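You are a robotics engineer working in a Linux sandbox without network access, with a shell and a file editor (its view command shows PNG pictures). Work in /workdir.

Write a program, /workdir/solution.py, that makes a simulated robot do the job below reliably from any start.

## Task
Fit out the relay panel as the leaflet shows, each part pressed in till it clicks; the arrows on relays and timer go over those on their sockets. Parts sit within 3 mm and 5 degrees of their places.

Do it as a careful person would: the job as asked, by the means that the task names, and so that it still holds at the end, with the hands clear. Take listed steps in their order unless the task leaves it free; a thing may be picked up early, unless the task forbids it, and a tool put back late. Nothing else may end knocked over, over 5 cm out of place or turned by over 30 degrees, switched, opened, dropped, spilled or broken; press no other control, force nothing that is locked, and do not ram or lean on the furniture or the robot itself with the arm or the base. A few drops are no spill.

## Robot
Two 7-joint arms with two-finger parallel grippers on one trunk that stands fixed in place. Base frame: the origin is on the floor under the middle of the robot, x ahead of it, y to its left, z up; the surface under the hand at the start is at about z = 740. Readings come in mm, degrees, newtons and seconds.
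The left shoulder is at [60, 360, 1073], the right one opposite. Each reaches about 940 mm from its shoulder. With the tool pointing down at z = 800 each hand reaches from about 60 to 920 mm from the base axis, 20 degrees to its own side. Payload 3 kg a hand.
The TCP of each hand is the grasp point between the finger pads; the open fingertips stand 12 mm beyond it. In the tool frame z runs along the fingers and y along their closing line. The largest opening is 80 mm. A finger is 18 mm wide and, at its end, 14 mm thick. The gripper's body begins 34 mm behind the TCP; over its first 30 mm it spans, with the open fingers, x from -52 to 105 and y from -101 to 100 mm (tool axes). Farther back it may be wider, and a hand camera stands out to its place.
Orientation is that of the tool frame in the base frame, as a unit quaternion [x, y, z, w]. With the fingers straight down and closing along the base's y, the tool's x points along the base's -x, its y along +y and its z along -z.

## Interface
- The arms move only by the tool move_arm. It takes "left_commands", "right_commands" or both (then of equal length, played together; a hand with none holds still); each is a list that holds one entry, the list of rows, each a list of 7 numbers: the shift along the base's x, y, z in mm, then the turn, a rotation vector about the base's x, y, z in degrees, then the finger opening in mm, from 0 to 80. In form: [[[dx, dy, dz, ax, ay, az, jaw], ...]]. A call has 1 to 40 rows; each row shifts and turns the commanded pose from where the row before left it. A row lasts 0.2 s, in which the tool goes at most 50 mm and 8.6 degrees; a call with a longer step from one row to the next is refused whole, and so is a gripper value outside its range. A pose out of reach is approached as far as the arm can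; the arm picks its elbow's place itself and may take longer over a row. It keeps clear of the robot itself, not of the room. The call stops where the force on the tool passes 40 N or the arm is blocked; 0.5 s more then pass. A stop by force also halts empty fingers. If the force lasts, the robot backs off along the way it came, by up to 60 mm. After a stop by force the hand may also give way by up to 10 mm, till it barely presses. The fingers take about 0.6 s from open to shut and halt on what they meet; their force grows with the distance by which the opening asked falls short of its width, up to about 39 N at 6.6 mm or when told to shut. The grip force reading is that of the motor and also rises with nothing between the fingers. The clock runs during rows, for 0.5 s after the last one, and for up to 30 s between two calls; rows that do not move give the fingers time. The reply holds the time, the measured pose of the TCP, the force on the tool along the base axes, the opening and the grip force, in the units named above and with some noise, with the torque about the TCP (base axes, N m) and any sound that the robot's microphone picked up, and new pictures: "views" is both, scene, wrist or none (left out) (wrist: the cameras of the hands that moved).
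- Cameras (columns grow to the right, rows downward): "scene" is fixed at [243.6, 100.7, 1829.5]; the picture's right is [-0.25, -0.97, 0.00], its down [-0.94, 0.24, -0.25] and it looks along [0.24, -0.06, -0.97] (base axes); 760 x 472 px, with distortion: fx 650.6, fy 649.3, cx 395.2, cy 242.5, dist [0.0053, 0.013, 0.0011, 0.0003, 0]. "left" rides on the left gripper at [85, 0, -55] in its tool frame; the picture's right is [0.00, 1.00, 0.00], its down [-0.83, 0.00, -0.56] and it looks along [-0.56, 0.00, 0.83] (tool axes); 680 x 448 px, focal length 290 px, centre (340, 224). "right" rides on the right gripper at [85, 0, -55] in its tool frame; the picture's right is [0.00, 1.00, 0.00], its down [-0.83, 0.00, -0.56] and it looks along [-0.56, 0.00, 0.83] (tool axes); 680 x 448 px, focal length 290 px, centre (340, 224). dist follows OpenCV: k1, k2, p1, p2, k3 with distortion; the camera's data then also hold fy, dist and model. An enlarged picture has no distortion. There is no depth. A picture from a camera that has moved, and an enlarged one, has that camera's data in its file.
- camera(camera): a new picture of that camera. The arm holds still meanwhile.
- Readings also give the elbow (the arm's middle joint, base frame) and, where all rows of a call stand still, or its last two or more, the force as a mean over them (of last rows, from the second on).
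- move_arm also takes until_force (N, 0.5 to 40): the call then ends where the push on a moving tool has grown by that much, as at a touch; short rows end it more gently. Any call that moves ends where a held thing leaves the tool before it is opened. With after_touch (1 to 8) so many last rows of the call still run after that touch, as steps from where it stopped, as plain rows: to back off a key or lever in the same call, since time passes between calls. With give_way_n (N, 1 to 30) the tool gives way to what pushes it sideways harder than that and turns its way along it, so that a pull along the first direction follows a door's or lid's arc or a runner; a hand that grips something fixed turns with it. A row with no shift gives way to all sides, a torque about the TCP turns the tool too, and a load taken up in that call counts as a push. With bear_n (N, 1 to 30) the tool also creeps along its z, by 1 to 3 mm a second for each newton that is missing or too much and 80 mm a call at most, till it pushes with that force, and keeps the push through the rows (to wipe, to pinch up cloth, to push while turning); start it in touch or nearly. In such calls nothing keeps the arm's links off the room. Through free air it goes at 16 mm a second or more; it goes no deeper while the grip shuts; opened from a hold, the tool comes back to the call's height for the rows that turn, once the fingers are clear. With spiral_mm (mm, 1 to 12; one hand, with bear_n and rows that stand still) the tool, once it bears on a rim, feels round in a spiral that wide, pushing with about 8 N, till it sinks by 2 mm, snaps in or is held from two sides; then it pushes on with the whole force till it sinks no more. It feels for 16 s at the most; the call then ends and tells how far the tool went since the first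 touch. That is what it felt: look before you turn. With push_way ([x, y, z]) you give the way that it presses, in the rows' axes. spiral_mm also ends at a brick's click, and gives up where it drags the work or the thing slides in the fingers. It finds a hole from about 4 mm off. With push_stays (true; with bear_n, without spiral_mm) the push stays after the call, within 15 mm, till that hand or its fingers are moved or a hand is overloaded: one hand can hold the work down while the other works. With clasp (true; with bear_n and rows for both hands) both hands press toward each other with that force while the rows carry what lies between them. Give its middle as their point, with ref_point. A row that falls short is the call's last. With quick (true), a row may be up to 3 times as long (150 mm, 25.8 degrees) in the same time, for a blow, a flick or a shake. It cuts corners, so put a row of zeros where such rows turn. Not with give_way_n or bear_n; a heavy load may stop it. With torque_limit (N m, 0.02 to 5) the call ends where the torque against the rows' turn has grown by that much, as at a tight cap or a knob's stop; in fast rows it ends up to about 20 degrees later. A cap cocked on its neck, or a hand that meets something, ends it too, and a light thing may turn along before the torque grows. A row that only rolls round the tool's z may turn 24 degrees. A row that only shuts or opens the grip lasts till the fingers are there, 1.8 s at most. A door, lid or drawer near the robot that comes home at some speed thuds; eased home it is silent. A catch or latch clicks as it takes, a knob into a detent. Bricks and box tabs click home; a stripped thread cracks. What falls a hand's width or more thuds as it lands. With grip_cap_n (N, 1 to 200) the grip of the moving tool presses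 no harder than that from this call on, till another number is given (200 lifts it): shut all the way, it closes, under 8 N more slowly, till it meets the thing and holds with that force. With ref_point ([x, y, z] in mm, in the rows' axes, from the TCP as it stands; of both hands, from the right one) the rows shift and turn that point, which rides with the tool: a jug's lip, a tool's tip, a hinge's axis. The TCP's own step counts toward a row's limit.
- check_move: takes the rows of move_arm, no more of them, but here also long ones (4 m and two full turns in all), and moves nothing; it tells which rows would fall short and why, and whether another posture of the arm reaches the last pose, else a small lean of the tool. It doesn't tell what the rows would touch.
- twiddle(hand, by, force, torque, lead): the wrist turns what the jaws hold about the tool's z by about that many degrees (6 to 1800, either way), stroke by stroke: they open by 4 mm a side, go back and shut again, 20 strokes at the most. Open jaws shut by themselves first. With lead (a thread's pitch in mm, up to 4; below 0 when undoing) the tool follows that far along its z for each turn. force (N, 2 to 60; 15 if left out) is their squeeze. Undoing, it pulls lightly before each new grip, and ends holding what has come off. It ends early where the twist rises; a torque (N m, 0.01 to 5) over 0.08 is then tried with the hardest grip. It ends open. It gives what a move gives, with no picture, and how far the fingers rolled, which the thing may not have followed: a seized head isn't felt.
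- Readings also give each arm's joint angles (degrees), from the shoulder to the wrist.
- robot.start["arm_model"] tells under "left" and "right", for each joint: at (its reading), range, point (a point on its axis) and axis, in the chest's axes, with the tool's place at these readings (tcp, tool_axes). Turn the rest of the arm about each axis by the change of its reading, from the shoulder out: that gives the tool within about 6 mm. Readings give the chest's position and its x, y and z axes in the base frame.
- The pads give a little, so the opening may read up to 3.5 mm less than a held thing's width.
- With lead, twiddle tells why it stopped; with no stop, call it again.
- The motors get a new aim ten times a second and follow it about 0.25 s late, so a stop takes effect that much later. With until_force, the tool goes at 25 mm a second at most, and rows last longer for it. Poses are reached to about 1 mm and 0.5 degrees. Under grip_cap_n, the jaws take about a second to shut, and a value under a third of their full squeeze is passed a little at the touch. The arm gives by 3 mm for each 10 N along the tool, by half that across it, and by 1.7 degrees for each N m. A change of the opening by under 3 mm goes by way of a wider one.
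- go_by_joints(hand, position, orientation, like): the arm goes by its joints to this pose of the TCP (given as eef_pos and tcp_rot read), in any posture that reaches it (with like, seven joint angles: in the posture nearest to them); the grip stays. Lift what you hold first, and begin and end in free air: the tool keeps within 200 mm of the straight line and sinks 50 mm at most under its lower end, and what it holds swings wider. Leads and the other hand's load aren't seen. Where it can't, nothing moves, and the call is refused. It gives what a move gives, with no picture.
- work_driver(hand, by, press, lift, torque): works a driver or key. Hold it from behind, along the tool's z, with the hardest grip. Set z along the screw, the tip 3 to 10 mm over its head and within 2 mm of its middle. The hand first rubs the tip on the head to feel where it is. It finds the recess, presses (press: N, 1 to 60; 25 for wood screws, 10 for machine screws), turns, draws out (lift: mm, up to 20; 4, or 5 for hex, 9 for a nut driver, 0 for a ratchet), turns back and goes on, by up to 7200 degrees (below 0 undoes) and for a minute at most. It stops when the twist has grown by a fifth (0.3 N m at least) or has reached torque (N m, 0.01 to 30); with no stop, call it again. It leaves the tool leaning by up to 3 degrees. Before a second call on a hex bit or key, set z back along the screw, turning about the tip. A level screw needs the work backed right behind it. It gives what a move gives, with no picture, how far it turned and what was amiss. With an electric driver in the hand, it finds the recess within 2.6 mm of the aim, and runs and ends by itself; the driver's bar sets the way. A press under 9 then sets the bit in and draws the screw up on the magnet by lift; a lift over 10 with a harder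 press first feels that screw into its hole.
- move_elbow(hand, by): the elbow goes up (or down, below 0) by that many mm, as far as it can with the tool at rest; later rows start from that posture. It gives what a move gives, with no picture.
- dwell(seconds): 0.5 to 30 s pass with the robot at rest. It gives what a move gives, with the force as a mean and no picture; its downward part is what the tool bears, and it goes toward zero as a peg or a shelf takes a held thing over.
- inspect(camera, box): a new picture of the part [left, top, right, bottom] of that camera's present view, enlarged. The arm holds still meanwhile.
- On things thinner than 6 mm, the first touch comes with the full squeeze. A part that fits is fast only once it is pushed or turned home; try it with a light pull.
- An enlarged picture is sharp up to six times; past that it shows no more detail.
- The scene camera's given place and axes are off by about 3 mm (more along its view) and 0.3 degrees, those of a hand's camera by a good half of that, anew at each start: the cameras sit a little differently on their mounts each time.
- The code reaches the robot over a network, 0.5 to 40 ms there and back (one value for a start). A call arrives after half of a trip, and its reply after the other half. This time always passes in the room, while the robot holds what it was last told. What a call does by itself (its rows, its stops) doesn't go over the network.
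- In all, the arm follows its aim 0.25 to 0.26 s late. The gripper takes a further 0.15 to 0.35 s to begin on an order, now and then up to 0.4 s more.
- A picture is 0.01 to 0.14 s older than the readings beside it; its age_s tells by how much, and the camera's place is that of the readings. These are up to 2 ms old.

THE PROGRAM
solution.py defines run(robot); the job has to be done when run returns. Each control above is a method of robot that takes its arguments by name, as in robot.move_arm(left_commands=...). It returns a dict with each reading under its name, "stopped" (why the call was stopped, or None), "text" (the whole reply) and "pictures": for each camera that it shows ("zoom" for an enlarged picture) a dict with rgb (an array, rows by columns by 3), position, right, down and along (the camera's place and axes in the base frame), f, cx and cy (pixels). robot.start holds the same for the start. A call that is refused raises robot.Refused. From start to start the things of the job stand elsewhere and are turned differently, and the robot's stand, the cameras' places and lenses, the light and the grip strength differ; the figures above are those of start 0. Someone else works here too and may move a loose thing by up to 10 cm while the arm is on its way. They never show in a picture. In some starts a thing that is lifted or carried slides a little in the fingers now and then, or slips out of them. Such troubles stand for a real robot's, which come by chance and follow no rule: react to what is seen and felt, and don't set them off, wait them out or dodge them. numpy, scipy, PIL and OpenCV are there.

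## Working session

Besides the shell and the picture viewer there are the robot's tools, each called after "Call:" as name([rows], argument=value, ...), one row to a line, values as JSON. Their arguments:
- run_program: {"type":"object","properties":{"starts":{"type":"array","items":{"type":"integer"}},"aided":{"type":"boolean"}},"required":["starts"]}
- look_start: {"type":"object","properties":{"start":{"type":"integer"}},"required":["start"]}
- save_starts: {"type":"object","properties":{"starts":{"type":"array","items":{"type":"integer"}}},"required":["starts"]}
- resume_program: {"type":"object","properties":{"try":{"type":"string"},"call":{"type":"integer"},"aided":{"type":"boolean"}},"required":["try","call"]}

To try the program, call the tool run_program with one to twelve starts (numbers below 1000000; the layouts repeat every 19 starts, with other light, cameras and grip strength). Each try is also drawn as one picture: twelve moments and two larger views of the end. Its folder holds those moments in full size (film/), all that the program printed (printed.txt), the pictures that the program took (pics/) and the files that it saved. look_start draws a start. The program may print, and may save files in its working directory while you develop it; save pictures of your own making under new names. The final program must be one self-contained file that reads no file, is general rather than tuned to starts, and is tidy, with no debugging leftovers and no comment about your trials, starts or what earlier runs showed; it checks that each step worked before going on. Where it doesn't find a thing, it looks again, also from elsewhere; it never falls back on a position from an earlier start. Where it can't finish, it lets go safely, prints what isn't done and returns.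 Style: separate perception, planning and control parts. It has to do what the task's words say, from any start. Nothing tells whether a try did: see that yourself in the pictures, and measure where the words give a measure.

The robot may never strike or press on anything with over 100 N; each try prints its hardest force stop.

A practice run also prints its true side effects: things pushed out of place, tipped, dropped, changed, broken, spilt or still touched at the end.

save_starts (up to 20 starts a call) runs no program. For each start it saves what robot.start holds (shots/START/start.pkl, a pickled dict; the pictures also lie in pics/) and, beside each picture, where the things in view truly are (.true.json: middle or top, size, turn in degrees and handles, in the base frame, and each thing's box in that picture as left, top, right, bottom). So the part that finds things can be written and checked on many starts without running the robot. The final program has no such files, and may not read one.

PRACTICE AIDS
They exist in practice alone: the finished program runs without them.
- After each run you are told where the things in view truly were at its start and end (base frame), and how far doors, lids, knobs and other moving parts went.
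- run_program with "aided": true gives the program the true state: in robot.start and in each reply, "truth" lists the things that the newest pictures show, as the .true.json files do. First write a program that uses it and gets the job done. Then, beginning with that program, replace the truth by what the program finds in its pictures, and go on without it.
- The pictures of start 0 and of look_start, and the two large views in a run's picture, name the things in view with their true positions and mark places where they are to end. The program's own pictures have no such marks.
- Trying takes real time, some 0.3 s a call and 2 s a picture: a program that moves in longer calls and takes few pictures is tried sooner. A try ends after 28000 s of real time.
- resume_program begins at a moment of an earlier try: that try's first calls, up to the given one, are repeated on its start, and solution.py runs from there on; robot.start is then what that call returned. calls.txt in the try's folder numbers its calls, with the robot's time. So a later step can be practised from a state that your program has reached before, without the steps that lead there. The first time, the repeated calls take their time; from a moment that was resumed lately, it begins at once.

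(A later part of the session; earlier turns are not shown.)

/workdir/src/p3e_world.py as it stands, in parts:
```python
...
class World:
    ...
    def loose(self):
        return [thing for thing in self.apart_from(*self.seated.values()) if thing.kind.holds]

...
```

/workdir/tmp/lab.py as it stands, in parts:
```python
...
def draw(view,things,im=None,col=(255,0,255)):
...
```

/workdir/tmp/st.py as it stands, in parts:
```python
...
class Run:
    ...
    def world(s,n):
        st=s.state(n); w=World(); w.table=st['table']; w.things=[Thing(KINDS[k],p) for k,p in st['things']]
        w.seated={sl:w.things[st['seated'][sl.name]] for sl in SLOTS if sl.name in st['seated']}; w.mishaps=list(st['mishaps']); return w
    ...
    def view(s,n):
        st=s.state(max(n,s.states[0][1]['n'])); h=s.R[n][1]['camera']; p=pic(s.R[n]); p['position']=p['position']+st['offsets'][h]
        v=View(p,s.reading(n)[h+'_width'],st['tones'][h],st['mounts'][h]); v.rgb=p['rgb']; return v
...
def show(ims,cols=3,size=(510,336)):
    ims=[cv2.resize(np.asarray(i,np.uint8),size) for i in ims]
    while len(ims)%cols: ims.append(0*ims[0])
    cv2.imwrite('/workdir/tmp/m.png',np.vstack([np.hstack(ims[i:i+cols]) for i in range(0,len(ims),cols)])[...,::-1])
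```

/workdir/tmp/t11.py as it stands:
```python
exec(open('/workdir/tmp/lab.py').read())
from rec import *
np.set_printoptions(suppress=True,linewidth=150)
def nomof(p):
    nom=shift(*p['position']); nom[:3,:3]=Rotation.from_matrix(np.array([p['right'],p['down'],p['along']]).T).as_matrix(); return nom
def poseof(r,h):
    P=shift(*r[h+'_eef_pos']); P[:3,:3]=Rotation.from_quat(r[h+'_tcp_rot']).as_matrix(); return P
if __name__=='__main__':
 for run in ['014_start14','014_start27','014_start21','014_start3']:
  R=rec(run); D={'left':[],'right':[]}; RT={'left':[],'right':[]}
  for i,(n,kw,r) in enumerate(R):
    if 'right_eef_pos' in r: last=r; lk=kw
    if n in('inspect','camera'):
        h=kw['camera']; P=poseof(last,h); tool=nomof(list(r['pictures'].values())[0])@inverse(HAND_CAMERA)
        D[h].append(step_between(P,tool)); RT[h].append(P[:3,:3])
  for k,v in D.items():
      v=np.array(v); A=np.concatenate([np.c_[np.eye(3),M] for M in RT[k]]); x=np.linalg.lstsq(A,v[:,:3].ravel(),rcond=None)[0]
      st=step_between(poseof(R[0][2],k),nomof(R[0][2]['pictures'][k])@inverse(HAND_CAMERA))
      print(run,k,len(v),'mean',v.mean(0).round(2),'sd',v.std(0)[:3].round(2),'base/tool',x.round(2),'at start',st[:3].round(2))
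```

Call:
run_program(starts=[12,13,15,16,17,18], aided=true)

```text
start 12: the program ran to its end; ended at 2292 s after 1494 calls; force stops 0; side effects: none; picture: runs/018_start12/film.png
truly, at the start (base frame, mm): relay panel middle [510.0, 84.0, 759.0], turned -88.0 degrees; cartridge fuse middle [327.0, 257.0, 747.0], turned -114.0 degrees; cartridge fuse middle [331.0, 98.0, 747.0], turned 140.0 degrees; cartridge fuse middle [390.0, 181.0, 747.0], turned -47.0 degrees; fuse cover middle [494.0, 398.0, 775.0], turned -170.0 degrees; amber relay middle [642.0, -150.0, 757.0], turned -110.0 degrees; amber relay middle [311.0, 176.0, 771.0], turned 178.0 degrees; amber relay middle [404.0, -310.0, 771.0], turned 149.0 degrees; blue timer middle [477.0, -274.0, 784.0], turned -144.0 degrees; green terminal plug middle [369.0, -59.0, 754.0], turned 153.0 degrees; orange terminal plug middle [607.0, -220.0, 755.0], turned -122.0 degrees; relay board middle [474.0, -190.0, 752.0], turned -90.0 degrees; fuse board middle [441.0, 387.0, 750.0], turned -79.0 degrees; relay panel leaflet middle [812.0, 19.0, 873.0], turned -81.0 degrees
truly, at the end (base frame, mm): relay panel middle [510.0, 84.0, 759.0], turned -88.0 degrees; cartridge fuse middle [474.0, 178.0, 773.0], turned -88.0 degrees; cartridge fuse middle [507.0, 180.0, 773.0], turned 92.0 degrees; cartridge fuse middle [540.0, 181.0, 773.0], turned -88.0 degrees; fuse cover middle [507.0, 180.0, 779.0], turned -88.0 degrees; amber relay middle [475.0, 93.0, 787.0], turned -88.0 degrees; amber relay middle [543.0, 95.0, 787.0], turned -88.0 degrees; amber relay middle [545.0, 31.0, 787.0], turned -88.0 degrees; blue timer middle [477.0, 29.0, 789.0], turned -88.0 degrees; green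 terminal plug middle [543.0, -31.0, 768.0], turned -88.0 degrees; orange terminal plug middle [511.0, -13.0, 754.0], turned 81.0 degrees
#151 back fuse: the hand was stopped on its way
#187 back fuse: things do not lie as they did
#312 front fuse: the hand was stopped on its way
#396 fuse cover: the hand was stopped on its way
#473 relay K1: the hand was stopped on its way
#526 relay K1: the hand was stopped on its way
#607 relay K2: the hand was stopped on its way
#778 relay K3: the hand was stopped on its way
#885 timer: the hand was stopped on its way
#1006 green plug X1: the hand was stopped on its way
#1093 orange plug X2: the hand was stopped on its way
#1120 orange plug X2: no way is seen to bring a orange plug
#1143 orange plug X2: no way is seen to bring a orange plug
#1491 Given up: the orange plug X2 could not be fitted
#1494 Not done: orange plug X2
real 2823 cpu 674

start 13: the program ran to its end; ended at 2200 s after 1378 calls; force stops 0; side effects: rp fuse on the floor; picture: runs/018_start13/film.png
truly, at the start (base frame, mm): relay panel middle [608.0, 26.0, 759.0], turned 11.0 degrees; cartridge fuse middle [428.0, 201.0, 747.0], turned -18.0 degrees; cartridge fuse middle [410.0, 90.0, 747.0], turned -146.0 degrees; cartridge fuse middle [537.0, 370.0, 757.0], turned -6.0 degrees; fuse cover middle [654.0, 379.0, 775.0], turned -5.0 degrees; amber relay middle [410.0, -157.0, 771.0], turned 78.0 degrees; amber relay middle [432.0, -274.0, 771.0], turned -86.0 degrees; amber relay middle [591.0, -374.0, 781.0], turned -40.0 degrees; blue timer middle [716.0, -277.0, 774.0], turned -172.0 degrees; green terminal plug middle [665.0, -170.0, 747.0], turned -172.0 degrees; orange terminal plug middle [460.0, -124.0, 755.0], turned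 -72.0 degrees; relay board middle [574.0, -290.0, 752.0], turned -90.0 degrees; fuse board middle [602.0, 279.0, 750.0], turned -87.0 degrees; relay panel leaflet middle [912.0, -64.0, 873.0], turned -89.0 degrees
truly, at the end (base frame, mm): relay panel middle [608.0, 26.0, 759.0], turned 11.0 degrees; cartridge fuse middle [508.0, 40.0, 773.0], turned -169.0 degrees; cartridge fuse middle [514.0, 8.0, 773.0], turned 11.0 degrees; fuse cover middle [654.0, 379.0, 775.0], turned -5.0 degrees; amber relay middle [410.0, -157.0, 771.0], turned 78.0 degrees; amber relay middle [432.0, -274.0, 771.0], turned -86.0 degrees; amber relay middle [591.0, -374.0, 781.0], turned -40.0 degrees; blue timer middle [716.0, -277.0, 774.0], turned -172.0 degrees; green terminal plug middle [665.0, -170.0, 747.0], turned -172.0 degrees; orange terminal plug middle [460.0, -124.0, 755.0], turned -72.0 degrees
#105 middle fuse: the hand was stopped on its way
#231 back fuse: the hand was stopped on its way
#334 front fuse: no way is seen to bring a fuse
#396 front fuse: no way is seen to bring a fuse
#1377 Given up: the front fuse could not be fitted
#1378 Not done: front fuse, fuse cover, relay K1, relay K2, relay K3, timer, green plug X1, orange plug X2
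real 2462 cpu 490

start 15: the program ran to its end; ended at 2246 s after 1321 calls; force stops 0; side effects: rp fuse on the floor; picture: runs/018_start15/film.png
truly, at the start (base frame, mm): relay panel middle [551.0, -14.0, 759.0], turned -87.0 degrees; cartridge fuse middle [313.0, 126.0, 747.0], turned -102.0 degrees; cartridge fuse middle [333.0, 221.0, 747.0], turned 129.0 degrees; cartridge fuse middle [595.0, 253.0, 757.0], turned 79.0 degrees; fuse cover middle [411.0, 375.0, 771.0], turned 108.0 degrees; amber relay middle [335.0, -279.0, 771.0], turned -116.0 degrees; amber relay middle [360.0, -84.0, 771.0], turned 157.0 degrees; amber relay middle [303.0, -201.0, 771.0], turned 97.0 degrees; blue timer middle [389.0, -8.0, 774.0], turned -106.0 degrees; green terminal plug middle [532.0, -364.0, 764.0], turned 5.0 degrees; orange terminal plug middle [499.0, -421.0, 747.0], turned 55.0 degrees; fuse board middle [505.0, 270.0, 750.0], turned -88.0 degrees; relay panel leaflet middle [765.0, -28.0, 873.0], turned -94.0 degrees; relay board middle [462.0, -291.0, 752.0], turned -92.0 degrees
truly, at the end (base frame, mm): relay panel middle [550.0, -14.0, 759.0], turned -87.0 degrees; cartridge fuse middle [414.0, -2.0, 7.0], turned -120.0 degrees; cartridge fuse middle [578.0, 84.0, 773.0], turned 93.0 degrees; cartridge fuse middle [545.0, 81.0, 773.0], turned 93.0 degrees; fuse cover middle [411.0, 375.0, 771.0], turned 108.0 degrees; amber relay middle [335.0, -279.0, 771.0], turned -116.0 degrees; amber relay middle [360.0, -84.0, 771.0], turned 157.0 degrees; amber relay middle [303.0, -201.0, 771.0], turned 97.0 degrees; blue timer middle [389.0, -8.0, 774.0], turned -106.0 degrees; green terminal plug middle [532.0, -364.0,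 764.0], turned 5.0 degrees; orange terminal plug middle [499.0, -421.0, 747.0], turned 55.0 degrees
#105 middle fuse: the hand was stopped on its way
#252 front fuse: no way is seen to bring a fuse
#317 front fuse: no way is seen to bring a fuse
#1320 Given up: the front fuse could not be fitted
#1321 Not done: front fuse, fuse cover, relay K1, relay K2, relay K3, timer, green plug X1, orange plug X2
real 2632 cpu 570

start 16: the program ran to its end; ended at 1966 s after 1245 calls; force stops 0; side effects: none; picture: runs/018_start16/film.png
truly, at the start (base frame, mm): relay panel middle [517.0, -99.0, 759.0], turned -83.0 degrees; cartridge fuse middle [673.0, 112.0, 747.0], turned 114.0 degrees; cartridge fuse middle [383.0, 69.0, 747.0], turned 119.0 degrees; cartridge fuse middle [444.0, 258.0, 757.0], turned 81.0 degrees; fuse cover middle [571.0, 286.0, 773.0], turned 69.0 degrees; amber relay middle [360.0, -292.0, 771.0], turned -46.0 degrees; amber relay middle [366.0, -438.0, 771.0], turned -160.0 degrees; amber relay middle [533.0, -293.0, 781.0], turned -34.0 degrees; blue timer middle [637.0, -335.0, 784.0], turned 65.0 degrees; green terminal plug middle [510.0, -519.0, 747.0], turned 16.0 degrees; orange terminal plug middle [548.0, -465.0, 764.0], turned -54.0 degrees; relay board middle [524.0, -390.0, 752.0], turned -90.0 degrees; fuse board middle [524.0, 170.0, 750.0], turned -90.0 degrees; relay panel leaflet middle [851.0, 11.0, 873.0], turned -89.0 degrees
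truly, at the end (base frame, mm): relay panel middle [517.0, -98.0, 759.0], turned -83.0 degrees; cartridge fuse middle [538.0, 0.0, 773.0], turned 97.0 degrees; cartridge fuse middle [472.0, -8.0, 773.0], turned -83.0 degrees; cartridge fuse middle [505.0, -4.0, 773.0], turned 97.0 degrees; fuse cover middle [505.0, -3.0, 779.0], turned 97.0 degrees; amber relay middle [549.0, -84.0, 787.0], turned -83.0 degrees; amber relay middle [557.0, -148.0, 787.0], turned -83.0 degrees; amber relay middle [482.0, -93.0, 787.0], turned -83.0 degrees; blue timer middle [489.0, -156.0, 789.0], turned -82.0 degrees; green terminal plug middle [524.0, -203.0, 760.0], turned 145.0 degrees; orange terminal plug middle [548.0, -465.0, 764.0], turned -54.0 degrees
#106 middle fuse: the hand was stopped on its way
#183 back fuse: the hand was stopped on its way
#384 relay K2: the hand was stopped on its way
#476 relay K3: the hand was stopped on its way
#594 relay K3: things do not lie as they did
#732 timer: the hand was stopped on its way
#866 green plug X1: the hand was stopped on its way
#894 green plug X1: no way is seen to bring a green plug
#917 green plug X1: no way is seen to bring a green plug
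#1242 Given up: the green plug X1 could not be fitted
#1245 Not done: green plug X1, orange plug X2
real 2601 cpu 644

start 17: the program ran to its end; ended at 3153 s after 2009 calls; force stops 0; side effects: none; picture: runs/018_start17/film.png
truly, at the start (base frame, mm): relay panel middle [548.0, 36.0, 759.0], turned 161.0 degrees; cartridge fuse middle [372.0, 252.0, 747.0], turned 80.0 degrees; cartridge fuse middle [609.0, 240.0, 757.0], turned -133.0 degrees; cartridge fuse middle [484.0, 389.0, 753.0], turned 81.0 degrees; fuse cover middle [564.0, 362.0, 775.0], turned -24.0 degrees; amber relay middle [542.0, -176.0, 771.0], turned -110.0 degrees; amber relay middle [431.0, -143.0, 771.0], turned 99.0 degrees; amber relay middle [384.0, -352.0, 771.0], turned 7.0 degrees; blue timer middle [595.0, -347.0, 784.0], turned 102.0 degrees; green terminal plug middle [659.0, -122.0, 754.0], turned 77.0 degrees; orange terminal plug middle [524.0, -121.0, 755.0], turned 21.0 degrees; fuse board middle [524.0, 270.0, 750.0], turned -90.0 degrees; relay board middle [533.0, -297.0, 752.0], turned -93.0 degrees
truly, at the end (base frame, mm): relay panel middle [547.0, 35.0, 759.0], turned 161.0 degrees; cartridge fuse middle [649.0, 35.0, 773.0], turned -19.0 degrees; cartridge fuse middle [639.0, 4.0, 773.0], turned -19.0 degrees; cartridge fuse middle [628.0, -27.0, 773.0], turned -19.0 degrees; fuse cover middle [638.0, 4.0, 779.0], turned -19.0 degrees; amber relay middle [567.0, 64.0, 787.0], turned 161.0 degrees; amber relay middle [485.0, 20.0, 787.0], turned 161.0 degrees; amber relay middle [546.0, 0.0, 787.0], turned 161.0 degrees; blue timer middle [507.0, 85.0, 789.0], turned 162.0 degrees; green terminal plug middle [179.0, -83.0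, 53.0], turned -33.0 degrees; orange terminal plug middle [524.0, -121.0, 755.0], turned 21.0 degrees
#106 middle fuse: the hand was stopped on its way
#223 back fuse: the hand was stopped on its way
#305 front fuse: the hand was stopped on its way
#422 fuse cover: the hand was stopped on its way
#501 relay K1: the hand was stopped on its way
#542 relay K1: the hand was stopped on its way
#707 relay K3: the hand was stopped on its way
#928 green plug X1: the hand was stopped on its way
#991 green plug X1: no way is seen to bring a green plug
#1054 green plug X1: no way is seen to bring a green plug
#2008 Given up: the green plug X1 could not be fitted
#2009 Not done: green plug X1, orange plug X2
real 3584 cpu 718

start 18: the program ran to its end; ended at 2608 s after 1096 calls; force stops 0; side effects: none; picture: runs/018_start18/film.png
truly, at the start (base frame, mm): relay panel middle [639.0, -125.0, 759.0], turned -88.0 degrees; cartridge fuse middle [616.0, 143.0, 757.0], turned 31.0 degrees; cartridge fuse middle [513.0, -29.0, 747.0], turned -78.0 degrees; cartridge fuse middle [775.0, 93.0, 747.0], turned -56.0 degrees; fuse cover middle [568.0, 267.0, 775.0], turned -120.0 degrees; amber relay middle [767.0, -81.0, 771.0], turned 54.0 degrees; amber relay middle [623.0, -408.0, 777.0], turned 90.0 degrees; amber relay middle [489.0, -111.0, 771.0], turned 82.0 degrees; blue timer middle [477.0, -293.0, 774.0], turned 165.0 degrees; green terminal plug middle [757.0, -422.0, 754.0], turned 116.0 degrees; orange terminal plug middle [472.0, -482.0, 754.0], turned 122.0 degrees; fuse board middle [606.0, 191.0, 750.0], turned -90.0 degrees; relay board middle [624.0, -390.0, 752.0], turned -90.0 degrees
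truly, at the end (base frame, mm): relay panel middle [639.0, -125.0, 759.0], turned -88.0 degrees; cartridge fuse middle [603.0, -30.0, 773.0], turned 92.0 degrees; cartridge fuse middle [669.0, -28.0, 773.0], turned -88.0 degrees; cartridge fuse middle [636.0, -29.0, 773.0], turned -88.0 degrees; fuse cover middle [636.0, -29.0, 780.0], turned 92.0 degrees; amber relay middle [672.0, -114.0, 787.0], turned -89.0 degrees; amber relay middle [674.0, -178.0, 787.0], turned -89.0 degrees; amber relay middle [543.0, -29.0, 771.0], turned -1.0 degrees; blue timer middle [477.0, -293.0, 774.0], turned 165.0 degrees; green terminal plug middle [757.0, -422.0, 754.0], turned 116.0 degrees; orange terminal plug middle [472.0, -482.0, 754.0], turned 122.0 degrees
#101 middle fuse: the hand was stopped on its way
#179 back fuse: the hand was stopped on its way
#340 fuse cover: the hand was stopped on its way
#371 fuse cover: no way is seen to bring a fuse cover
#422 relay K1: the hand was stopped on its way
#519 relay K2: the hand was stopped on its way
#556 relay K2: things do not lie as they did
#701 relay K3: no way is seen to bring a relay
#724 relay K3: no way is seen to bring a relay
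#1093 Given up: the relay K3 could not be fitted
#1096 Not done: relay K3, timer, green plug X1, orange plug X2
real 5130 cpu 2954
```

```bash
cd /workdir; cat > /tmp/a.py <<'E'
exec(open('/workdir/tmp/st.py').read())
ims=[]
for run,n in ((18,701),(18,371),(12,1120),(16,894)):
    r=Run(f'018_start{run}'); I=[k for k in range(n-40,n+1) if r.R[k][0]=='inspect'][-3:]; w=r.world(n+2)
    ims+=[draw(r.view(k),w.loose()) for k in (I[0],I[2])]
show(ims,4,(400,264))
E
OMP_NUM_THREADS=1 python3 /tmp/a.py; grep "^> pick\|^PRINT\|^INJECT" runs/018_start18/log.txt | sed 's/> pick Move(//; s/grasp\[[^]]*\]//' | cut -c1-140 | sed -n '13,32p'; for s in 13 15 17; do grep INJECT\  runs/018_start$s/log.txt | tail -2; done;  grep "^< choose Move\|^! choose" runs/018_start18/log.txt | sed 's/.*\[//' | tr '\n' ' ' | cut -c1-300
```

```text
PRINT front fuse: home
fuse cover@[568.5, 267.3, 775.8]y60.0t0.0 left  lean0.0 w13.6 gap8.0 sk0 rel8.0 -> [635.9, -29.2, 779.3]y-88.4t0.0 fuse cover c0.0)
INJECT fuse cover [637.3, -27.9, 859.3]
PRINT fuse cover: the hand was stopped on its way
PRINT fuse cover: no way is seen to bring a fuse cover
PRINT fuse cover: home
relay@[489.4, -110.7, 771.5]y82.2t0.0 left  lean0.0 w34.0 gap8.0 sk0 rel8.0 -> [672.8, -114.7, 787.0]y-88.5t0.0 relay K1 c0.6)
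INJECT relay [580.9, -112.4, 864.1]
PRINT relay K1: the hand was stopped on its way
relay@[767.5, -81.1, 771.2]y53.6t0.0 right  lean0.0 w34.0 gap8.0 sk0 rel8.0 -> [672.9, -114.4, 787.0]y-88.5t0.0 relay K1 c0.0)
PRINT relay K1: home
relay@[537.2, -98.0, 757.0]y176.7t90.0 left  lean45.0 w34.0 gap8.0 sk0 rel8.0 -> [609.0, 54.0, 771.4]y-120.0t0.0 None c16.3)
INJECT relay [578.6, 7.5, 871.5]
PRINT relay K2: the hand was stopped on its way
relay@[623.3, -408.2, 777.2]y56.8t90.0 right  lean90.0 w34.0 gap8.0 sk0 rel8.0 -> [807.0, -369.0, 757.0]y-135.0t90.0 None c28.3)
PRINT relay K2: things do not lie as they did
relay@[623.1, -408.1, 777.4]y-147.6t90.0 right  lean90.0 w34.0 gap8.0 sk0 rel8.0 -> [798.0, -234.0, 757.0]y-165.0t90.0 None c32.7)
relay@[797.3, -235.3, 757.2]y149.8t90.0 right  lean45.0 w34.0 gap8.0 sk0 rel8.0 -> [645.0, -576.0, 771.4]y-60.0t0.0 None c16.3)
relay@[643.6, -577.7, 771.1]y-60.0t0.0 right  lean0.0 w34.0 gap8.0 sk0 rel8.0 -> [674.6, -177.8, 787.0]y-88.4t0.0 relay K2 c0.0)
PRINT relay K2: home
INJECT fuse [478.5, 35.3, 824.9]
INJECT fuse [501.3, 42.5, 825.1]
INJECT fuse [545.9, 82.2, 824.4]
INJECT relay [595.1, -47.1, 882.5]
INJECT green plug [427.9, 43.1, 870.2]
29.3s] 27.2s] 36.4s] 22.9s] 28.1s] 21.4s] 22.1s] ! choose no way is seen to bring a fuse cover 20.2s] 22.4s] 29.6s] 67.6s] 107.8s] 144.9s] 69.0s] 22.4s] ! choose no way is seen to bring a relay ! choose no way is seen to bring a relay ! choose no way is seen to bring a relay ! choose no way is seen 
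```

View /workdir/tmp/m.png

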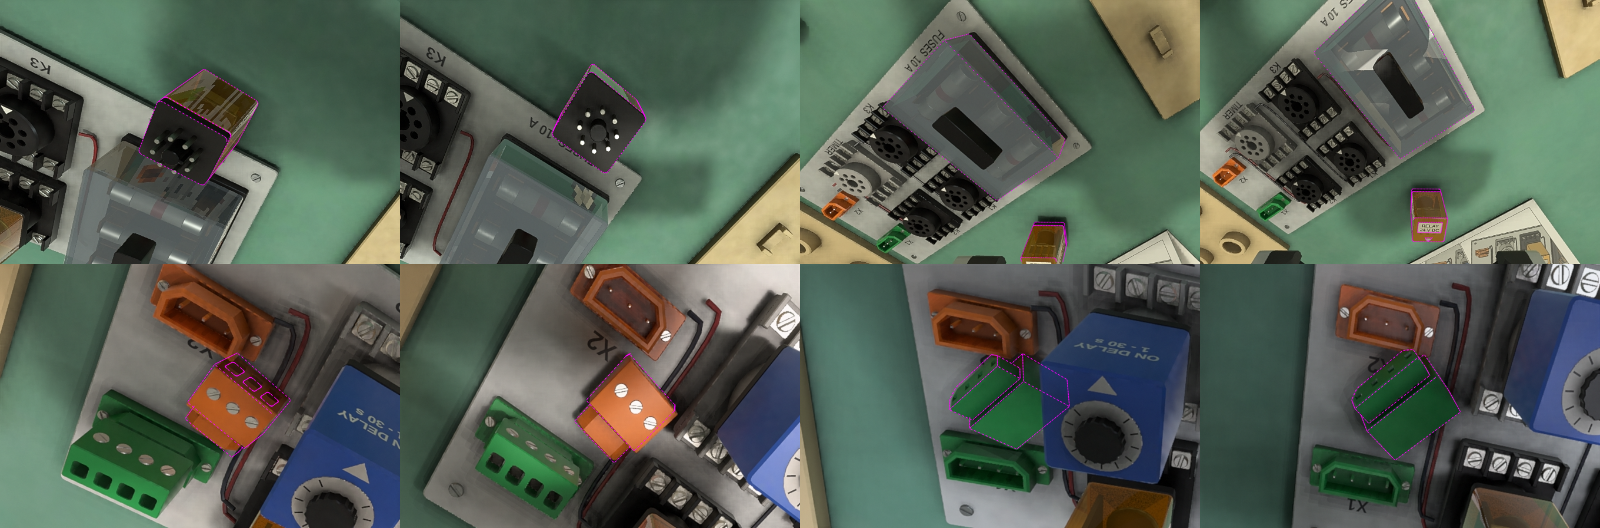

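```bash
cd /workdir; wc -l src/*.py; cat build.py; cat src/p0_head.py src/p1_geometry.py
```

```text
    17 src/p0_head.py
    80 src/p1_geometry.py
   160 src/p2a_shapes.py
   229 src/p2b_things.py
   129 src/p3a_view.py
   155 src/p3b_search.py
   120 src/p3c_edges.py
   105 src/p3d_find.py
   128 src/p3e_world.py
   132 src/p4a_reach.py
   114 src/p4b_room.py
   223 src/p4c_moves.py
    46 src/p4d_choice.py
   145 src/p5_control.py
   411 src/p6_job.py
  2194 total
import glob,sys
parts=[open(f).read().rstrip('\n') for f in sorted(glob.glob('/workdir/src/p*.py'))]
s='\n\n\n'.join(parts)+'\n'
if 'dev' in sys.argv: s+=f'\nINJECT, SEED = {(sys.argv+[0])[2]}, {(sys.argv+[0,0])[3]}\n'+open('/workdir/tmp/hook.py').read()
open('/workdir/solution.py','w').write(s); compile(s,'solution.py','exec'); print(len(s.splitlines()),'lines')
"""Fits out the relay panel: fuses, cover, relays, timer and plugs, in the leaflet's order.

Lengths are in mm, angles in degrees, forces in newtons. A pose is a 4 x 4 matrix.
The parts of this file: geometry, models of the things, perception, planning, control, the job.
"""
import contextlib
import functools
import itertools
from dataclasses import dataclass, field

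import cv2
import numpy as np
from scipy.spatial.transform import Rotation


class Trouble(Exception):
    """A step did not work out."""
# ======================================================================================
# Geometry
# ======================================================================================

X, Y, Z = np.eye(3)


def shift(x=0.0, y=0.0, z=0.0):
    pose = np.eye(4)
    pose[:3, 3] = x, y, z
    return pose


def turn(axis, degrees=1.0):
    """The pose turned by the rotation vector axis * degrees."""
    pose = np.eye(4)
    pose[:3, :3] = Rotation.from_rotvec(np.multiply(axis, degrees), degrees=True).as_matrix()
    return pose


def inverse(pose):
    return np.linalg.inv(pose)


def carry(pose, points):
    return np.asarray(points) @ pose[:3, :3].T + pose[:3, 3]


def unit(vectors):
    return vectors / (np.linalg.norm(vectors, axis=-1, keepdims=True) + 1e-12)


def dot(a, b):
    return np.sum(a * b, axis=-1)


def angle_between(a, b):
    return np.degrees(np.arccos(np.clip(dot(unit(a), unit(b)), -1, 1)))


def wrap(degrees):
    return (degrees + 180.0) % 360.0 - 180.0


def heading(vector):
    return np.degrees(np.arctan2(vector[1], vector[0]))


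def step_between(a, b):
    """Shift and rotation vector, in base axes, that take pose a to pose b."""
    rotation = Rotation.from_matrix(b[:3, :3] @ a[:3, :3].T)
    return np.r_[b[:3, 3] - a[:3, 3], rotation.as_rotvec(degrees=True)]


def stepped(pose, step):
    """The pose shifted, and turned about its own origin, by a step in base axes."""
    result = turn(step[3:]) @ pose
    result[:3, 3] = pose[:3, 3] + step[:3]
    return result


def gap_between(a, b):
    """Distance and angle between two poses."""
    step = step_between(a, b)
    return np.linalg.norm(step[:3]), np.linalg.norm(step[3:])


def placed(pose, position):
    return shift(*(position - pose[:3, 3])) @ pose


def levelled(pose):
    """The pose turned the least way that makes one of its axes vertical."""
    k = np.argmax(np.abs(pose[2, :3]))
    up = pose[:3, k] * np.sign(pose[2, k])
    return stepped(pose, np.r_[0, 0, 0, unit(np.cross(up, Z)) * angle_between(up, Z)])


def grid(*ranges):
    return np.stack(np.meshgrid(*ranges, indexing="ij"), -1).reshape(-1, len(ranges))
```

```bash
cd /workdir; cat src/p2a_shapes.py src/p2b_things.py
```

```text
# ======================================================================================
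# Models: solids, their edges and their colours
# ======================================================================================

LABELS = UNKNOWN, MAT, WOOD, BROWN, DARK, GREY, WHITE, RED, ORANGE, AMBER, BLUE, GREEN, SMOKY = range(13)


def paint(scores, other=-0.4):
    """How much each colour label speaks for or against a surface."""
    scores = {UNKNOWN: 0.0, MAT: -1.0, WOOD: -1.0, **scores}
    return np.array([scores.get(label, other) for label in LABELS], np.float32)


def rectangle(half_x, half_y, radius=0.0):
    """Outline, anticlockwise, with rounded corners."""
    arc = np.radians([0, 30, 60, 90] if radius else [45])
    signs = [(1, 1), (-1, 1), (-1, -1), (1, -1)]
    return np.array([[sx * (half_x - radius) + radius * np.cos(a + k * np.pi / 2),
                      sy * (half_y - radius) + radius * np.sin(a + k * np.pi / 2)]
                     for k, (sx, sy) in enumerate(signs) for a in arc])


def circle(radius, sides=24):
    angles = np.arange(sides) * 2 * np.pi / sides
    return radius * np.c_[np.cos(angles), np.sin(angles)] / np.cos(np.pi / sides) ** 0.5


def keyed(half_x, half_y, chamfer):
    """Outline of a plug's nose or header: a rectangle with its two front corners cut off."""
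    side = [[half_x - chamfer, -half_y], [half_x, chamfer - half_y], [half_x, half_y]]
    return np.r_[side, np.multiply(side[::-1], [-1, 1])]


class Prism:
    """A convex outline drawn out along the z of its frame; of no height, it is a printed mark."""

    def __init__(self, outline, heights, frame=np.eye(4), colour=None):
        self.outline, self.heights, self.frame, self.colour = outline, heights, frame, colour
        count = len(outline)
        following = np.roll(np.arange(count), -1)
        bottom, top = (carry(frame, np.c_[outline, np.full(count, z)]) for z in heights)
        up = np.tile(frame[:3, 2], (count, 1))
        sides = unit(np.cross(top[following] - top, up))
        self.solid = heights[1] > heights[0]
        self.corners = np.r_[bottom, top]
        self.middle = self.corners.mean(axis=0)
        self.radius = np.linalg.norm(self.corners - self.middle, axis=1).max()
        self.normals = np.r_[sides, up[:1], -up[:1]]
        self.offsets = np.sum(self.normals * np.r_[top, top[:1], bottom[:1]], axis=1)
        # An edge is its start, its end, and the normals of the faces to its left and right.
        self.edges = np.stack([top, top[following], up, sides if self.solid else up], 1)
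        if self.solid:
            self.edges = np.r_[self.edges,
                               np.stack([bottom, bottom[following], sides, -up], 1),
                               np.stack([bottom, top, np.roll(sides, 1, 0), sides], 1)]

    def holds(self, points, margin=0.0):
        return np.all(points @ self.normals.T < self.offsets + margin, axis=-1)

    def patches(self, spacing):
        """Points spread over the surface, each with its normal scaled by the area it stands for."""
        def spread(low, high, least=1):
            count = max(least, round((high - low) / spacing))
            return low + (np.arange(count) + 0.5) * (high - low) / count

        low, high = self.heights
        cap = grid(*map(spread, self.outline.min(axis=0), self.outline.max(axis=0)))
        cap = cap[self.holds(carry(self.frame, np.c_[cap, np.full(len(cap), high)]), 0.01)]
        area = cv2.contourArea(self.outline.astype(np.float32)) / len(cap) * self.frame[:3, 2]
        points, normals = [np.c_[cap, np.full(len(cap), high)]], [np.tile(area, (len(cap), 1))]
        if self.solid:
            ring = np.r_[self.outline, self.outline[:1]]
            way = np.r_[0, np.cumsum(np.linalg.norm(np.diff(ring, axis=0), axis=1))]
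            along, z = grid(spread(0, way[-1], 8), spread(low, high)).T
            points += [np.c_[cap, np.full(len(cap), low)],
                       np.c_[np.interp(along, way, ring[:, 0]), np.interp(along, way, ring[:, 1]), z]]
            normals += [-normals[0],
                        self.normals[np.searchsorted(way, along) - 1] * way[-1] * (high - low) / len(z)]
        return carry(self.frame, np.concatenate(points)), np.concatenate(normals)


def block(x, y, z, colour=None):
    """A box from its ranges along the three axes."""
    return Prism(rectangle(np.ptp(x) / 2, np.ptp(y) / 2), z, shift(np.mean(x), np.mean(y)), colour)


def centred(half_x, half_y, z, x=0.0, y=0.0, colour=None):
    return Prism(rectangle(half_x, half_y), z, shift(x, y), colour)


def mark(outline, frame, colour=None):
    return Prism(outline, (0.0, 0.0), frame, colour)


class Coat:
    """The coloured patches of the outside of some prisms."""

    def __init__(self, prisms, spacing):
        points, normals, colours = [], [], []
        for prism in prisms:
            if prism.colour is not None:
                spots, areas = prism.patches(spacing)
                covers = [p for p in prisms if p is not prism and p.colour is not None
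                          and (prism.solid and (p.solid or p.heights == (0.0, 0.0)))]
                bare = ~np.any([p.holds(spots + 0.05 * unit(areas), 0.0 if p.solid else 0.1)
                                for p in covers] + [np.zeros(len(spots))], axis=0)
                points.append(spots[bare])
                normals.append(areas[bare])
                colours.append(np.tile(prism.colour, (bare.sum(), 1)))
        self.points, self.normals, self.colours = (
            np.concatenate(values).astype(np.float32) for values in (points, normals, colours))


class Shape:
    """The edges of some prisms, sampled for fitting to pictures."""

    def __init__(self, prisms, spacing):
        self.solids = [prism for prism in prisms if prism.solid]
        edges = np.concatenate([prism.edges for prism in prisms])
        spans = edges[:, 1] - edges[:, 0]
        lengths = np.linalg.norm(spans, axis=1)
        counts = np.maximum(1, np.round(lengths / spacing)).astype(int)
        self.edge = np.repeat(np.arange(len(edges)), counts)
        fraction = np.concatenate([(np.arange(n) + 0.5) / n for n in counts])
        self.points = edges[self.edge, 0] + fraction[:, None] * spans[self.edge]
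        self.tangents = unit(spans)[self.edge]
        self.weights = (lengths / counts / spacing)[self.edge]
        self.left, self.right = edges[self.edge, 2], edges[self.edge, 3]
        fold = np.sum(self.left * self.right, axis=1)
        self.sharp = (fold < 0.75) | (fold > 0.9999)

    def seen_from(self, eye):
        """Which samples show as edges to an eye at this point of the shape's frame."""
        rays = unit(eye - self.points)
        left, right = np.sum(rays * self.left, axis=1), np.sum(rays * self.right, axis=1)
        outline = (left > 0) != (right > 0)
        shown = outline | (self.sharp & (np.minimum(left, right) > 0.15))
        shown[shown] = ~hidden(self.solids, self.points[shown], eye)
        return shown


def passage(solid, origins, directions):
    """Where rays enter and leave a convex solid, as multiples of their directions."""
    slope = solid.normals @ directions.T + 1e-9
    crossing = (solid.offsets[:, None] - solid.normals @ origins.T) / slope
    return (np.where(slope < 0, crossing, -np.inf).max(axis=0),
            np.where(slope > 0, crossing, np.inf).min(axis=0))


def hidden(solids, points, eye):
    """Which points have a solid between them and the eye."""
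    result = np.zeros(len(points), bool)
    rays, distances = unit(points - eye), np.linalg.norm(points - eye, axis=1)
    for solid in solids:
        toward = solid.middle - eye
        near = np.flatnonzero(toward @ toward - (rays @ toward) ** 2 < solid.radius ** 2)
        if len(near):
            enter, leave = passage(solid, eye[None], rays[near])
            result[near] |= np.minimum(leave, distances[near]) - np.maximum(enter, 0) > 0.8
    return result
# ======================================================================================
# Models: the things of the job and the gripper
# ======================================================================================

TABLE = 740.0

PALE = paint({WHITE: 1, GREY: 0.6, SMOKY: 0, DARK: -0.7})
BLACK = paint({DARK: 1, GREY: 0.2, SMOKY: 0, BROWN: 0.2})
METAL = paint({WHITE: 0.7, GREY: 0.7, SMOKY: 0, DARK: 0, BROWN: 0, WOOD: -0.4, MAT: -0.6})
SMOKE = paint({SMOKY: 1, GREY: 0.7, WHITE: 0.3, DARK: 0.3, BROWN: 0.1, WOOD: -0.6, MAT: -0.7})
PRINT = paint({WHITE: 1, GREY: 0.8, WOOD: -0.3}, other=0.3)
TIMBER = paint({WOOD: 1}, other=0.0)
BRASS = paint({AMBER: 1, ORANGE: 1, BROWN: 0.5, WOOD: 0.3, RED: 0.1})
RED_BAND = paint({RED: 4, ORANGE: 0, MAT: -2, WOOD: -2}, other=-1.5)
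AMBER_CASE = paint({AMBER: 1, ORANGE: 0.4, BROWN: 0.3, WOOD: -0.5, DARK: -0.2, GREY: -0.2})
BLUE_CASE = paint({BLUE: 1})
GREEN_CASE = paint({GREEN: 1})
ORANGE_CASE = paint({ORANGE: 1, AMBER: 0.1, RED: 0.1})

ALONG_X, FACING_FRONT = turn(Y, 90), turn(X, 90)
UPRIGHT = np.eye(4)
HALF_TURNS = [UPRIGHT, turn(Z, 180)]
QUARTER_TURNS = [turn(Z, 90 * k) for k in range(4)]
ANY_FACE_DOWN = [UPRIGHT] + [turn(X, 90) @ quarter for quarter in QUARTER_TURNS] + [turn(X, 180)]


@dataclass
class Hold:
    """A way for the fingers to take a part."""

    across: np.ndarray  # the line along which they close
    width: float
    spots: list  # where the pads may bear, the best first
    setbacks: tuple  # how far behind such a spot the TCP may be, the best first
    cost: float = 0.0


@dataclass(eq=False)
class Kind:
    """What is known of a sort of thing. Arrows and screws face the -y of its frame."""

    name: str
    prisms: list  # as it looks
    key: np.ndarray  # the colour to look for
    grain: float  # spacing of its coloured patches
    bulk: list = None  # the room that it takes
    rests: list = field(default_factory=lambda: [UPRIGHT])
    lookalikes: list = field(default_factory=lambda: [UPRIGHT])  # turns that keep its outline
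    symmetries: list = field(default_factory=lambda: [UPRIGHT])  # turns that change nothing
    holds: list = ()
    entry: float = 0.0  # the way from its first touch to its seat
    flat: bool = False  # other things may lie on it
    yaws: range = range(0, 360, 15)  # the turns to try in a search

    def __post_init__(self):
        self.bulk = self.bulk or [prism for prism in self.prisms if prism.solid]
        self.corners = np.concatenate([solid.corners for solid in self.bulk])
        self.radius = np.linalg.norm(self.corners, axis=1).max()
        self.skin = np.concatenate([self.corners] + [solid.patches(self.grain)[0] for solid in self.bulk])
        self.coat = Coat(self.prisms, self.grain)
        self.shape = Shape(self.prisms, np.clip(self.grain / 4, 1.5, 6.0))
        self.liked = (self.coat.colours > 0).any(axis=0)

    def height_at_rest(self, pose):
        """How far its origin lies above its lowest point."""
        return -np.min(self.corners @ pose[2, :3])


@dataclass(eq=False)
class Thing:
    kind: Kind
    pose: np.ndarray

    @property
    def position(self):
        return self.pose[:3, 3]

    def top_at(self, places):
        """The height of its upper surface over some places; minus infinity beside it."""
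        back = inverse(self.pose)
        origins = carry(back, np.c_[places[:, :2], np.zeros(len(places))])
        tops = np.full(len(places), -np.inf)
        for solid in self.kind.bulk:
            offsets = origins - solid.middle
            near = np.flatnonzero(np.sum(offsets ** 2, axis=1) - (offsets @ back[:3, 2]) ** 2 < solid.radius ** 2)
            enter, leave = passage(solid, origins[near], back[None, :3, 2])
            tops[near] = np.maximum(tops[near], np.where(enter < leave, leave, -np.inf))
        return tops


def arrow(z):
    return mark(np.array([[0, -16.3], [4.1, -11], [-4.1, -11]]), shift(z=z), PALE)


def make_fuse():
    pieces = [(7.05, (-25.4, -14.6), METAL), (6.85, (-14.6, -3.1), PALE), (6.85, (-3.1, 3.1), RED_BAND),
              (6.85, (3.1, 14.6), PALE), (7.05, (14.6, 25.4), METAL)]
    along = [(x, 0, 0) for x in (0, 4, -4, 10, -10, 15, -15, 20, -20)]
    across = [(0, y, 0) for y in (0, 3, -3, 6, -6)]
    return Kind("fuse", [Prism(circle(r), x, ALONG_X, colour) for r, x, colour in pieces], RED_BAND, 4.0,
                bulk=[Prism(circle(7.1, 12), (-25.5, 25.5), ALONG_X)], symmetries=HALF_TURNS,
                holds=[Hold(Y, 13.7, along, (6.5, 8.5, 10.0)), Hold(X, 51.0, across, (6.5, 10.0))],
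                entry=7.0)


def make_cover():
    prisms = [centred(36.9, 51.9, (-25.4, 8.7), colour=SMOKE),
              Prism(rectangle(6.8, 21.9, 2), (8.7, 25.5), colour=3 * BLACK)]
    return Kind("fuse cover", prisms, SMOKE, 12.0, lookalikes=QUARTER_TURNS[:2], symmetries=HALF_TURNS,
                holds=[Hold(X, 13.6, [(0, y, 17) for y in (0, 8, -8)], (5.0, 7.0, 9.0))], entry=6.5)


def make_plug_in(name, colour, foot, top, extras):
    """A relay or the timer: a square case on a black base with eight pins."""
    base = foot + 13.4
    case = [Prism(rectangle(16.9, 16.9, 2), (base + 5.2, top), colour=colour),
            Prism(rectangle(16.8, 16.8, 2), (base, base + 5.2), colour=BLACK)]
    bulk = [centred(17, 17, (base, top)), Prism(circle(10, 8), (foot, base))]
    spots = [(0, 0, top - depth) for depth in (14, 20, 28)]
    holds = [Hold(axis, 34.0, spots, (4.0, 10.0)) for axis in (X, Y)]
    holds += [Hold(axis, 34.0, spots[1:], (16.0, 20.0), 6.0) for axis in (X, Y)]
    holds.append(Hold(Z, -2 * foot, [(0, 0, 0)], (2.0, 6.0), 6.0))
    return Kind(name, case + [arrow(top)] + extras, colour, 7.0, bulk + [e for e in extras if e.solid],
                ANY_FACE_DOWN, QUARTER_TURNS + [shift(z=base + top) @ turn(X, 180)], holds=holds, entry=13.5)


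def make_plug(name, colour, poles):
    half = 3.8 * poles + 0.85
    places = 7.6 * (np.arange(poles) - (poles - 1) / 2)
    prisms = [centred(half, 7.45, (-5.4, 14.5), colour=colour),
              Prism(keyed(half - 1.8, 4.5, 3.5), (-14.3, -5.4), colour=colour)]
    hole = paint({DARK: 1, GREY: 1, SMOKY: 1, WHITE: 0.3, MAT: 0, WOOD: 0}, other=0.0)
    prisms += [mark(rectangle(2.5, 3, 1), shift(x, 1.5, 14.5), hole) for x in places]
    prisms += [mark(circle(2.4, 12), shift(x, -7.45, 5) @ FACING_FRONT, hole) for x in places]
    turns = [turn(Y, 90 * k) @ half_turn for k in range(4) for half_turn in HALF_TURNS]
    return Kind(name, prisms, colour, 4.5, rests=ANY_FACE_DOWN, lookalikes=turns, entry=9.5,
                holds=[Hold(Y, 15.0, [(0, 0, 6)], (7.0, 9.0, 11.0)),
                       Hold(X, 2 * half, [(0, 0, 6), (0, 0, 2)], (7.0, 9.0, 11.0)),
                       Hold(X, 2 * half, [(0, 0, 3.5)], (14.0, 15.5), 8.0)])


FUSE, COVER = make_fuse(), make_cover()
RELAY = make_plug_in("relay", AMBER_CASE, -31.4, 31.5,
                     [mark(rectangle(12.2, 7.1), shift(0, 3.9, 31.5), PALE)])
TIMER = make_plug_in("timer", BLUE_CASE, -33.7, 29.5,
                     [mark(circle(11.5), shift(0, 3, 29.5), PALE),
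                      Prism(circle(6.5), (29.5, 33.6), shift(0, 3), BLACK)])
GREEN_PLUG = make_plug("green plug", GREEN_CASE, 4)
ORANGE_PLUG = make_plug("orange plug", ORANGE_CASE, 3)


@dataclass(eq=False)
class Slot:
    """Where a part belongs, in the panel's frame."""

    name: str
    kind: Kind
    seat: np.ndarray


LEAFLET_STEPS = [
    [Slot(f"{row} fuse", FUSE, shift(-96, y, 33)) for row, y in [("middle", 0), ("back", 33), ("front", -33)]],
    [Slot("fuse cover", COVER, shift(-96, 0, 39.3))],
    [Slot(f"relay {name}", RELAY, shift(x, y, 47))
     for name, x, y in [("K1", -10, 34), ("K2", 54, 34), ("K3", -10, -34)]],
    [Slot("timer", TIMER, shift(54, -34, 49.3))],
    [Slot("green plug X1", GREEN_PLUG, shift(116, 30, 28.3)),
     Slot("orange plug X2", ORANGE_PLUG, shift(116, -30, 28.3))]]
SLOTS = [slot for step in LEAFLET_STEPS for slot in step]


def make_panel():
    plate = 6.6
    solids = [Prism(rectangle(145, 75, 3), (0, plate), colour=PALE),
              centred(37.7, 52.7, (plate, 12.6), -96, 0, BLACK),
              centred(33.5, 48.4, (12.6, 18.3), -96, 0, BLACK)]
    details, room = [], []
    for y, side in itertools.product((-33, 0, 33), (-1, 1)):
        details += [centred(4.6, 1.1, (18.3, 36.4), -96 + 20 * side, y + cheek) for cheek in (-9.1, 9.1)]
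        details.append(centred(1.1, 4.7, (18.3, 34.6), -96 + 27.6 * side, y))
        room.append(centred(6.8, 10.2, (18.3, 38), -96 + 22 * side, y, BRASS))
    for x, y in itertools.product((-10, 54), (-34, 34)):
        colour, middle = PALE if x > 0 > y else BLACK, shift(x, y)
        solids += [centred(22.8, 28, (plate, 13.9), x, y, colour),
                   Prism(circle(16), (13.9, 27.6), middle, colour)]
        details += [mark(circle(1.8, 8), middle @ turn(Z, 22.5 + 45 * k) @ shift(8.8, 0, 27.6))
                    for k in range(8)]
        details += [mark(rectangle(4, 4.2), middle @ shift(dx, dy, 15.9))
                    for dx in (-16.5, -5.5, 5.5, 16.5) for dy in (-22.6, 22.6)]
        room += [centred(22.8, 5.5, (13.9, 20), x, y + dy, METAL) for dy in (-22.6, 22.6)]
    for y, half, colour in [(30, 16.9, 3 * GREEN_CASE), (-30, 13.1, 3 * ORANGE_CASE)]:
        solids += [centred(half + 5.7, 8.3, (plate, 11.6), 116, y, colour),
                   Prism(keyed(half, 7.2, 4.4), (11.6, 21.6), shift(116, y), colour)]
        details.append(mark(keyed(half - 1.7, 5.5, 3.6), shift(116, y, 21.6)))
    wires = paint({RED: 1, ORANGE: 1, AMBER: 1, BROWN: 1, DARK: 1})
    room += [centred(8, 56, (plate, 12), x, 0, wires) for x in (-46, 22, 88)]
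    return Kind("panel", solids + details, METAL, 12.0, solids + room, lookalikes=HALF_TURNS, flat=True)


def make_board(name, holders):
    return Kind(name, [centred(100, 115, (0, 10), colour=TIMBER)] + holders, TIMBER, 14.0,
                lookalikes=QUARTER_TURNS, flat=True)


PANEL = make_panel()
BOARDS = [
    make_board("fuse board", [centred(4.1, 10.3, (10, 20), x, y) for x in (32, 72) for y in (57, -5, -67)]),
    make_board("relay board",
               [Prism(circle(16.5), (10, 24), shift(x, y)) for x, y in [(-62, 60), (-62, -10), (-62, -78), (8, 50)]]
               + [Prism(rectangle(half, 8.5), (10, 19.5), shift(30, y) @ turn(Z, yaw))
                  for half, y, yaw in [(18.3, -15.5, -9), (14.5, -75.3, 15)]])]
LEAFLET = Kind("leaflet", [Prism(np.array([[-96.5, 0], [96.5, 0], [96.5, 265]]), (-210, 210),
                                 turn(Z, 90) @ turn(X, 90), PRINT)], PRINT, 22.0, yaws=range(-160, -10, 10))


def finger_blocks(opening, closed=None):
    """Pad, shank and root of both fingers in the tool's frame, and the room they close through."""
    outer, inner = opening / 2, (opening if closed is None else closed) / 2
    return [block((-half, half), sorted([side * (inner + near), side * (outer + far)]), z)
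            for side in (1, -1)
            for half, near, far, z in [(9, 0, 14, (-8, 12)), (10, 7, 20, (-15, -8)),
                                       (11, 10, 26, (-36, -15))]]


GRIPPER_BODY = [
    centred(19, 101, (-60, -35)), centred(28, 60, (-105, -35)), centred(26, 101, (-105, -60)),
    block((-52.5, -27), (-16, 16), (-84, -47.5)),
    Prism(np.array([[28, -100], [88, -86], [108, -72], [91, -51.5], [28, -80]]), (-15, 15), turn(X, 90)),
    Prism(circle(85, 12), (-140, -112)), Prism(circle(55, 12), (-270, -140))]
```

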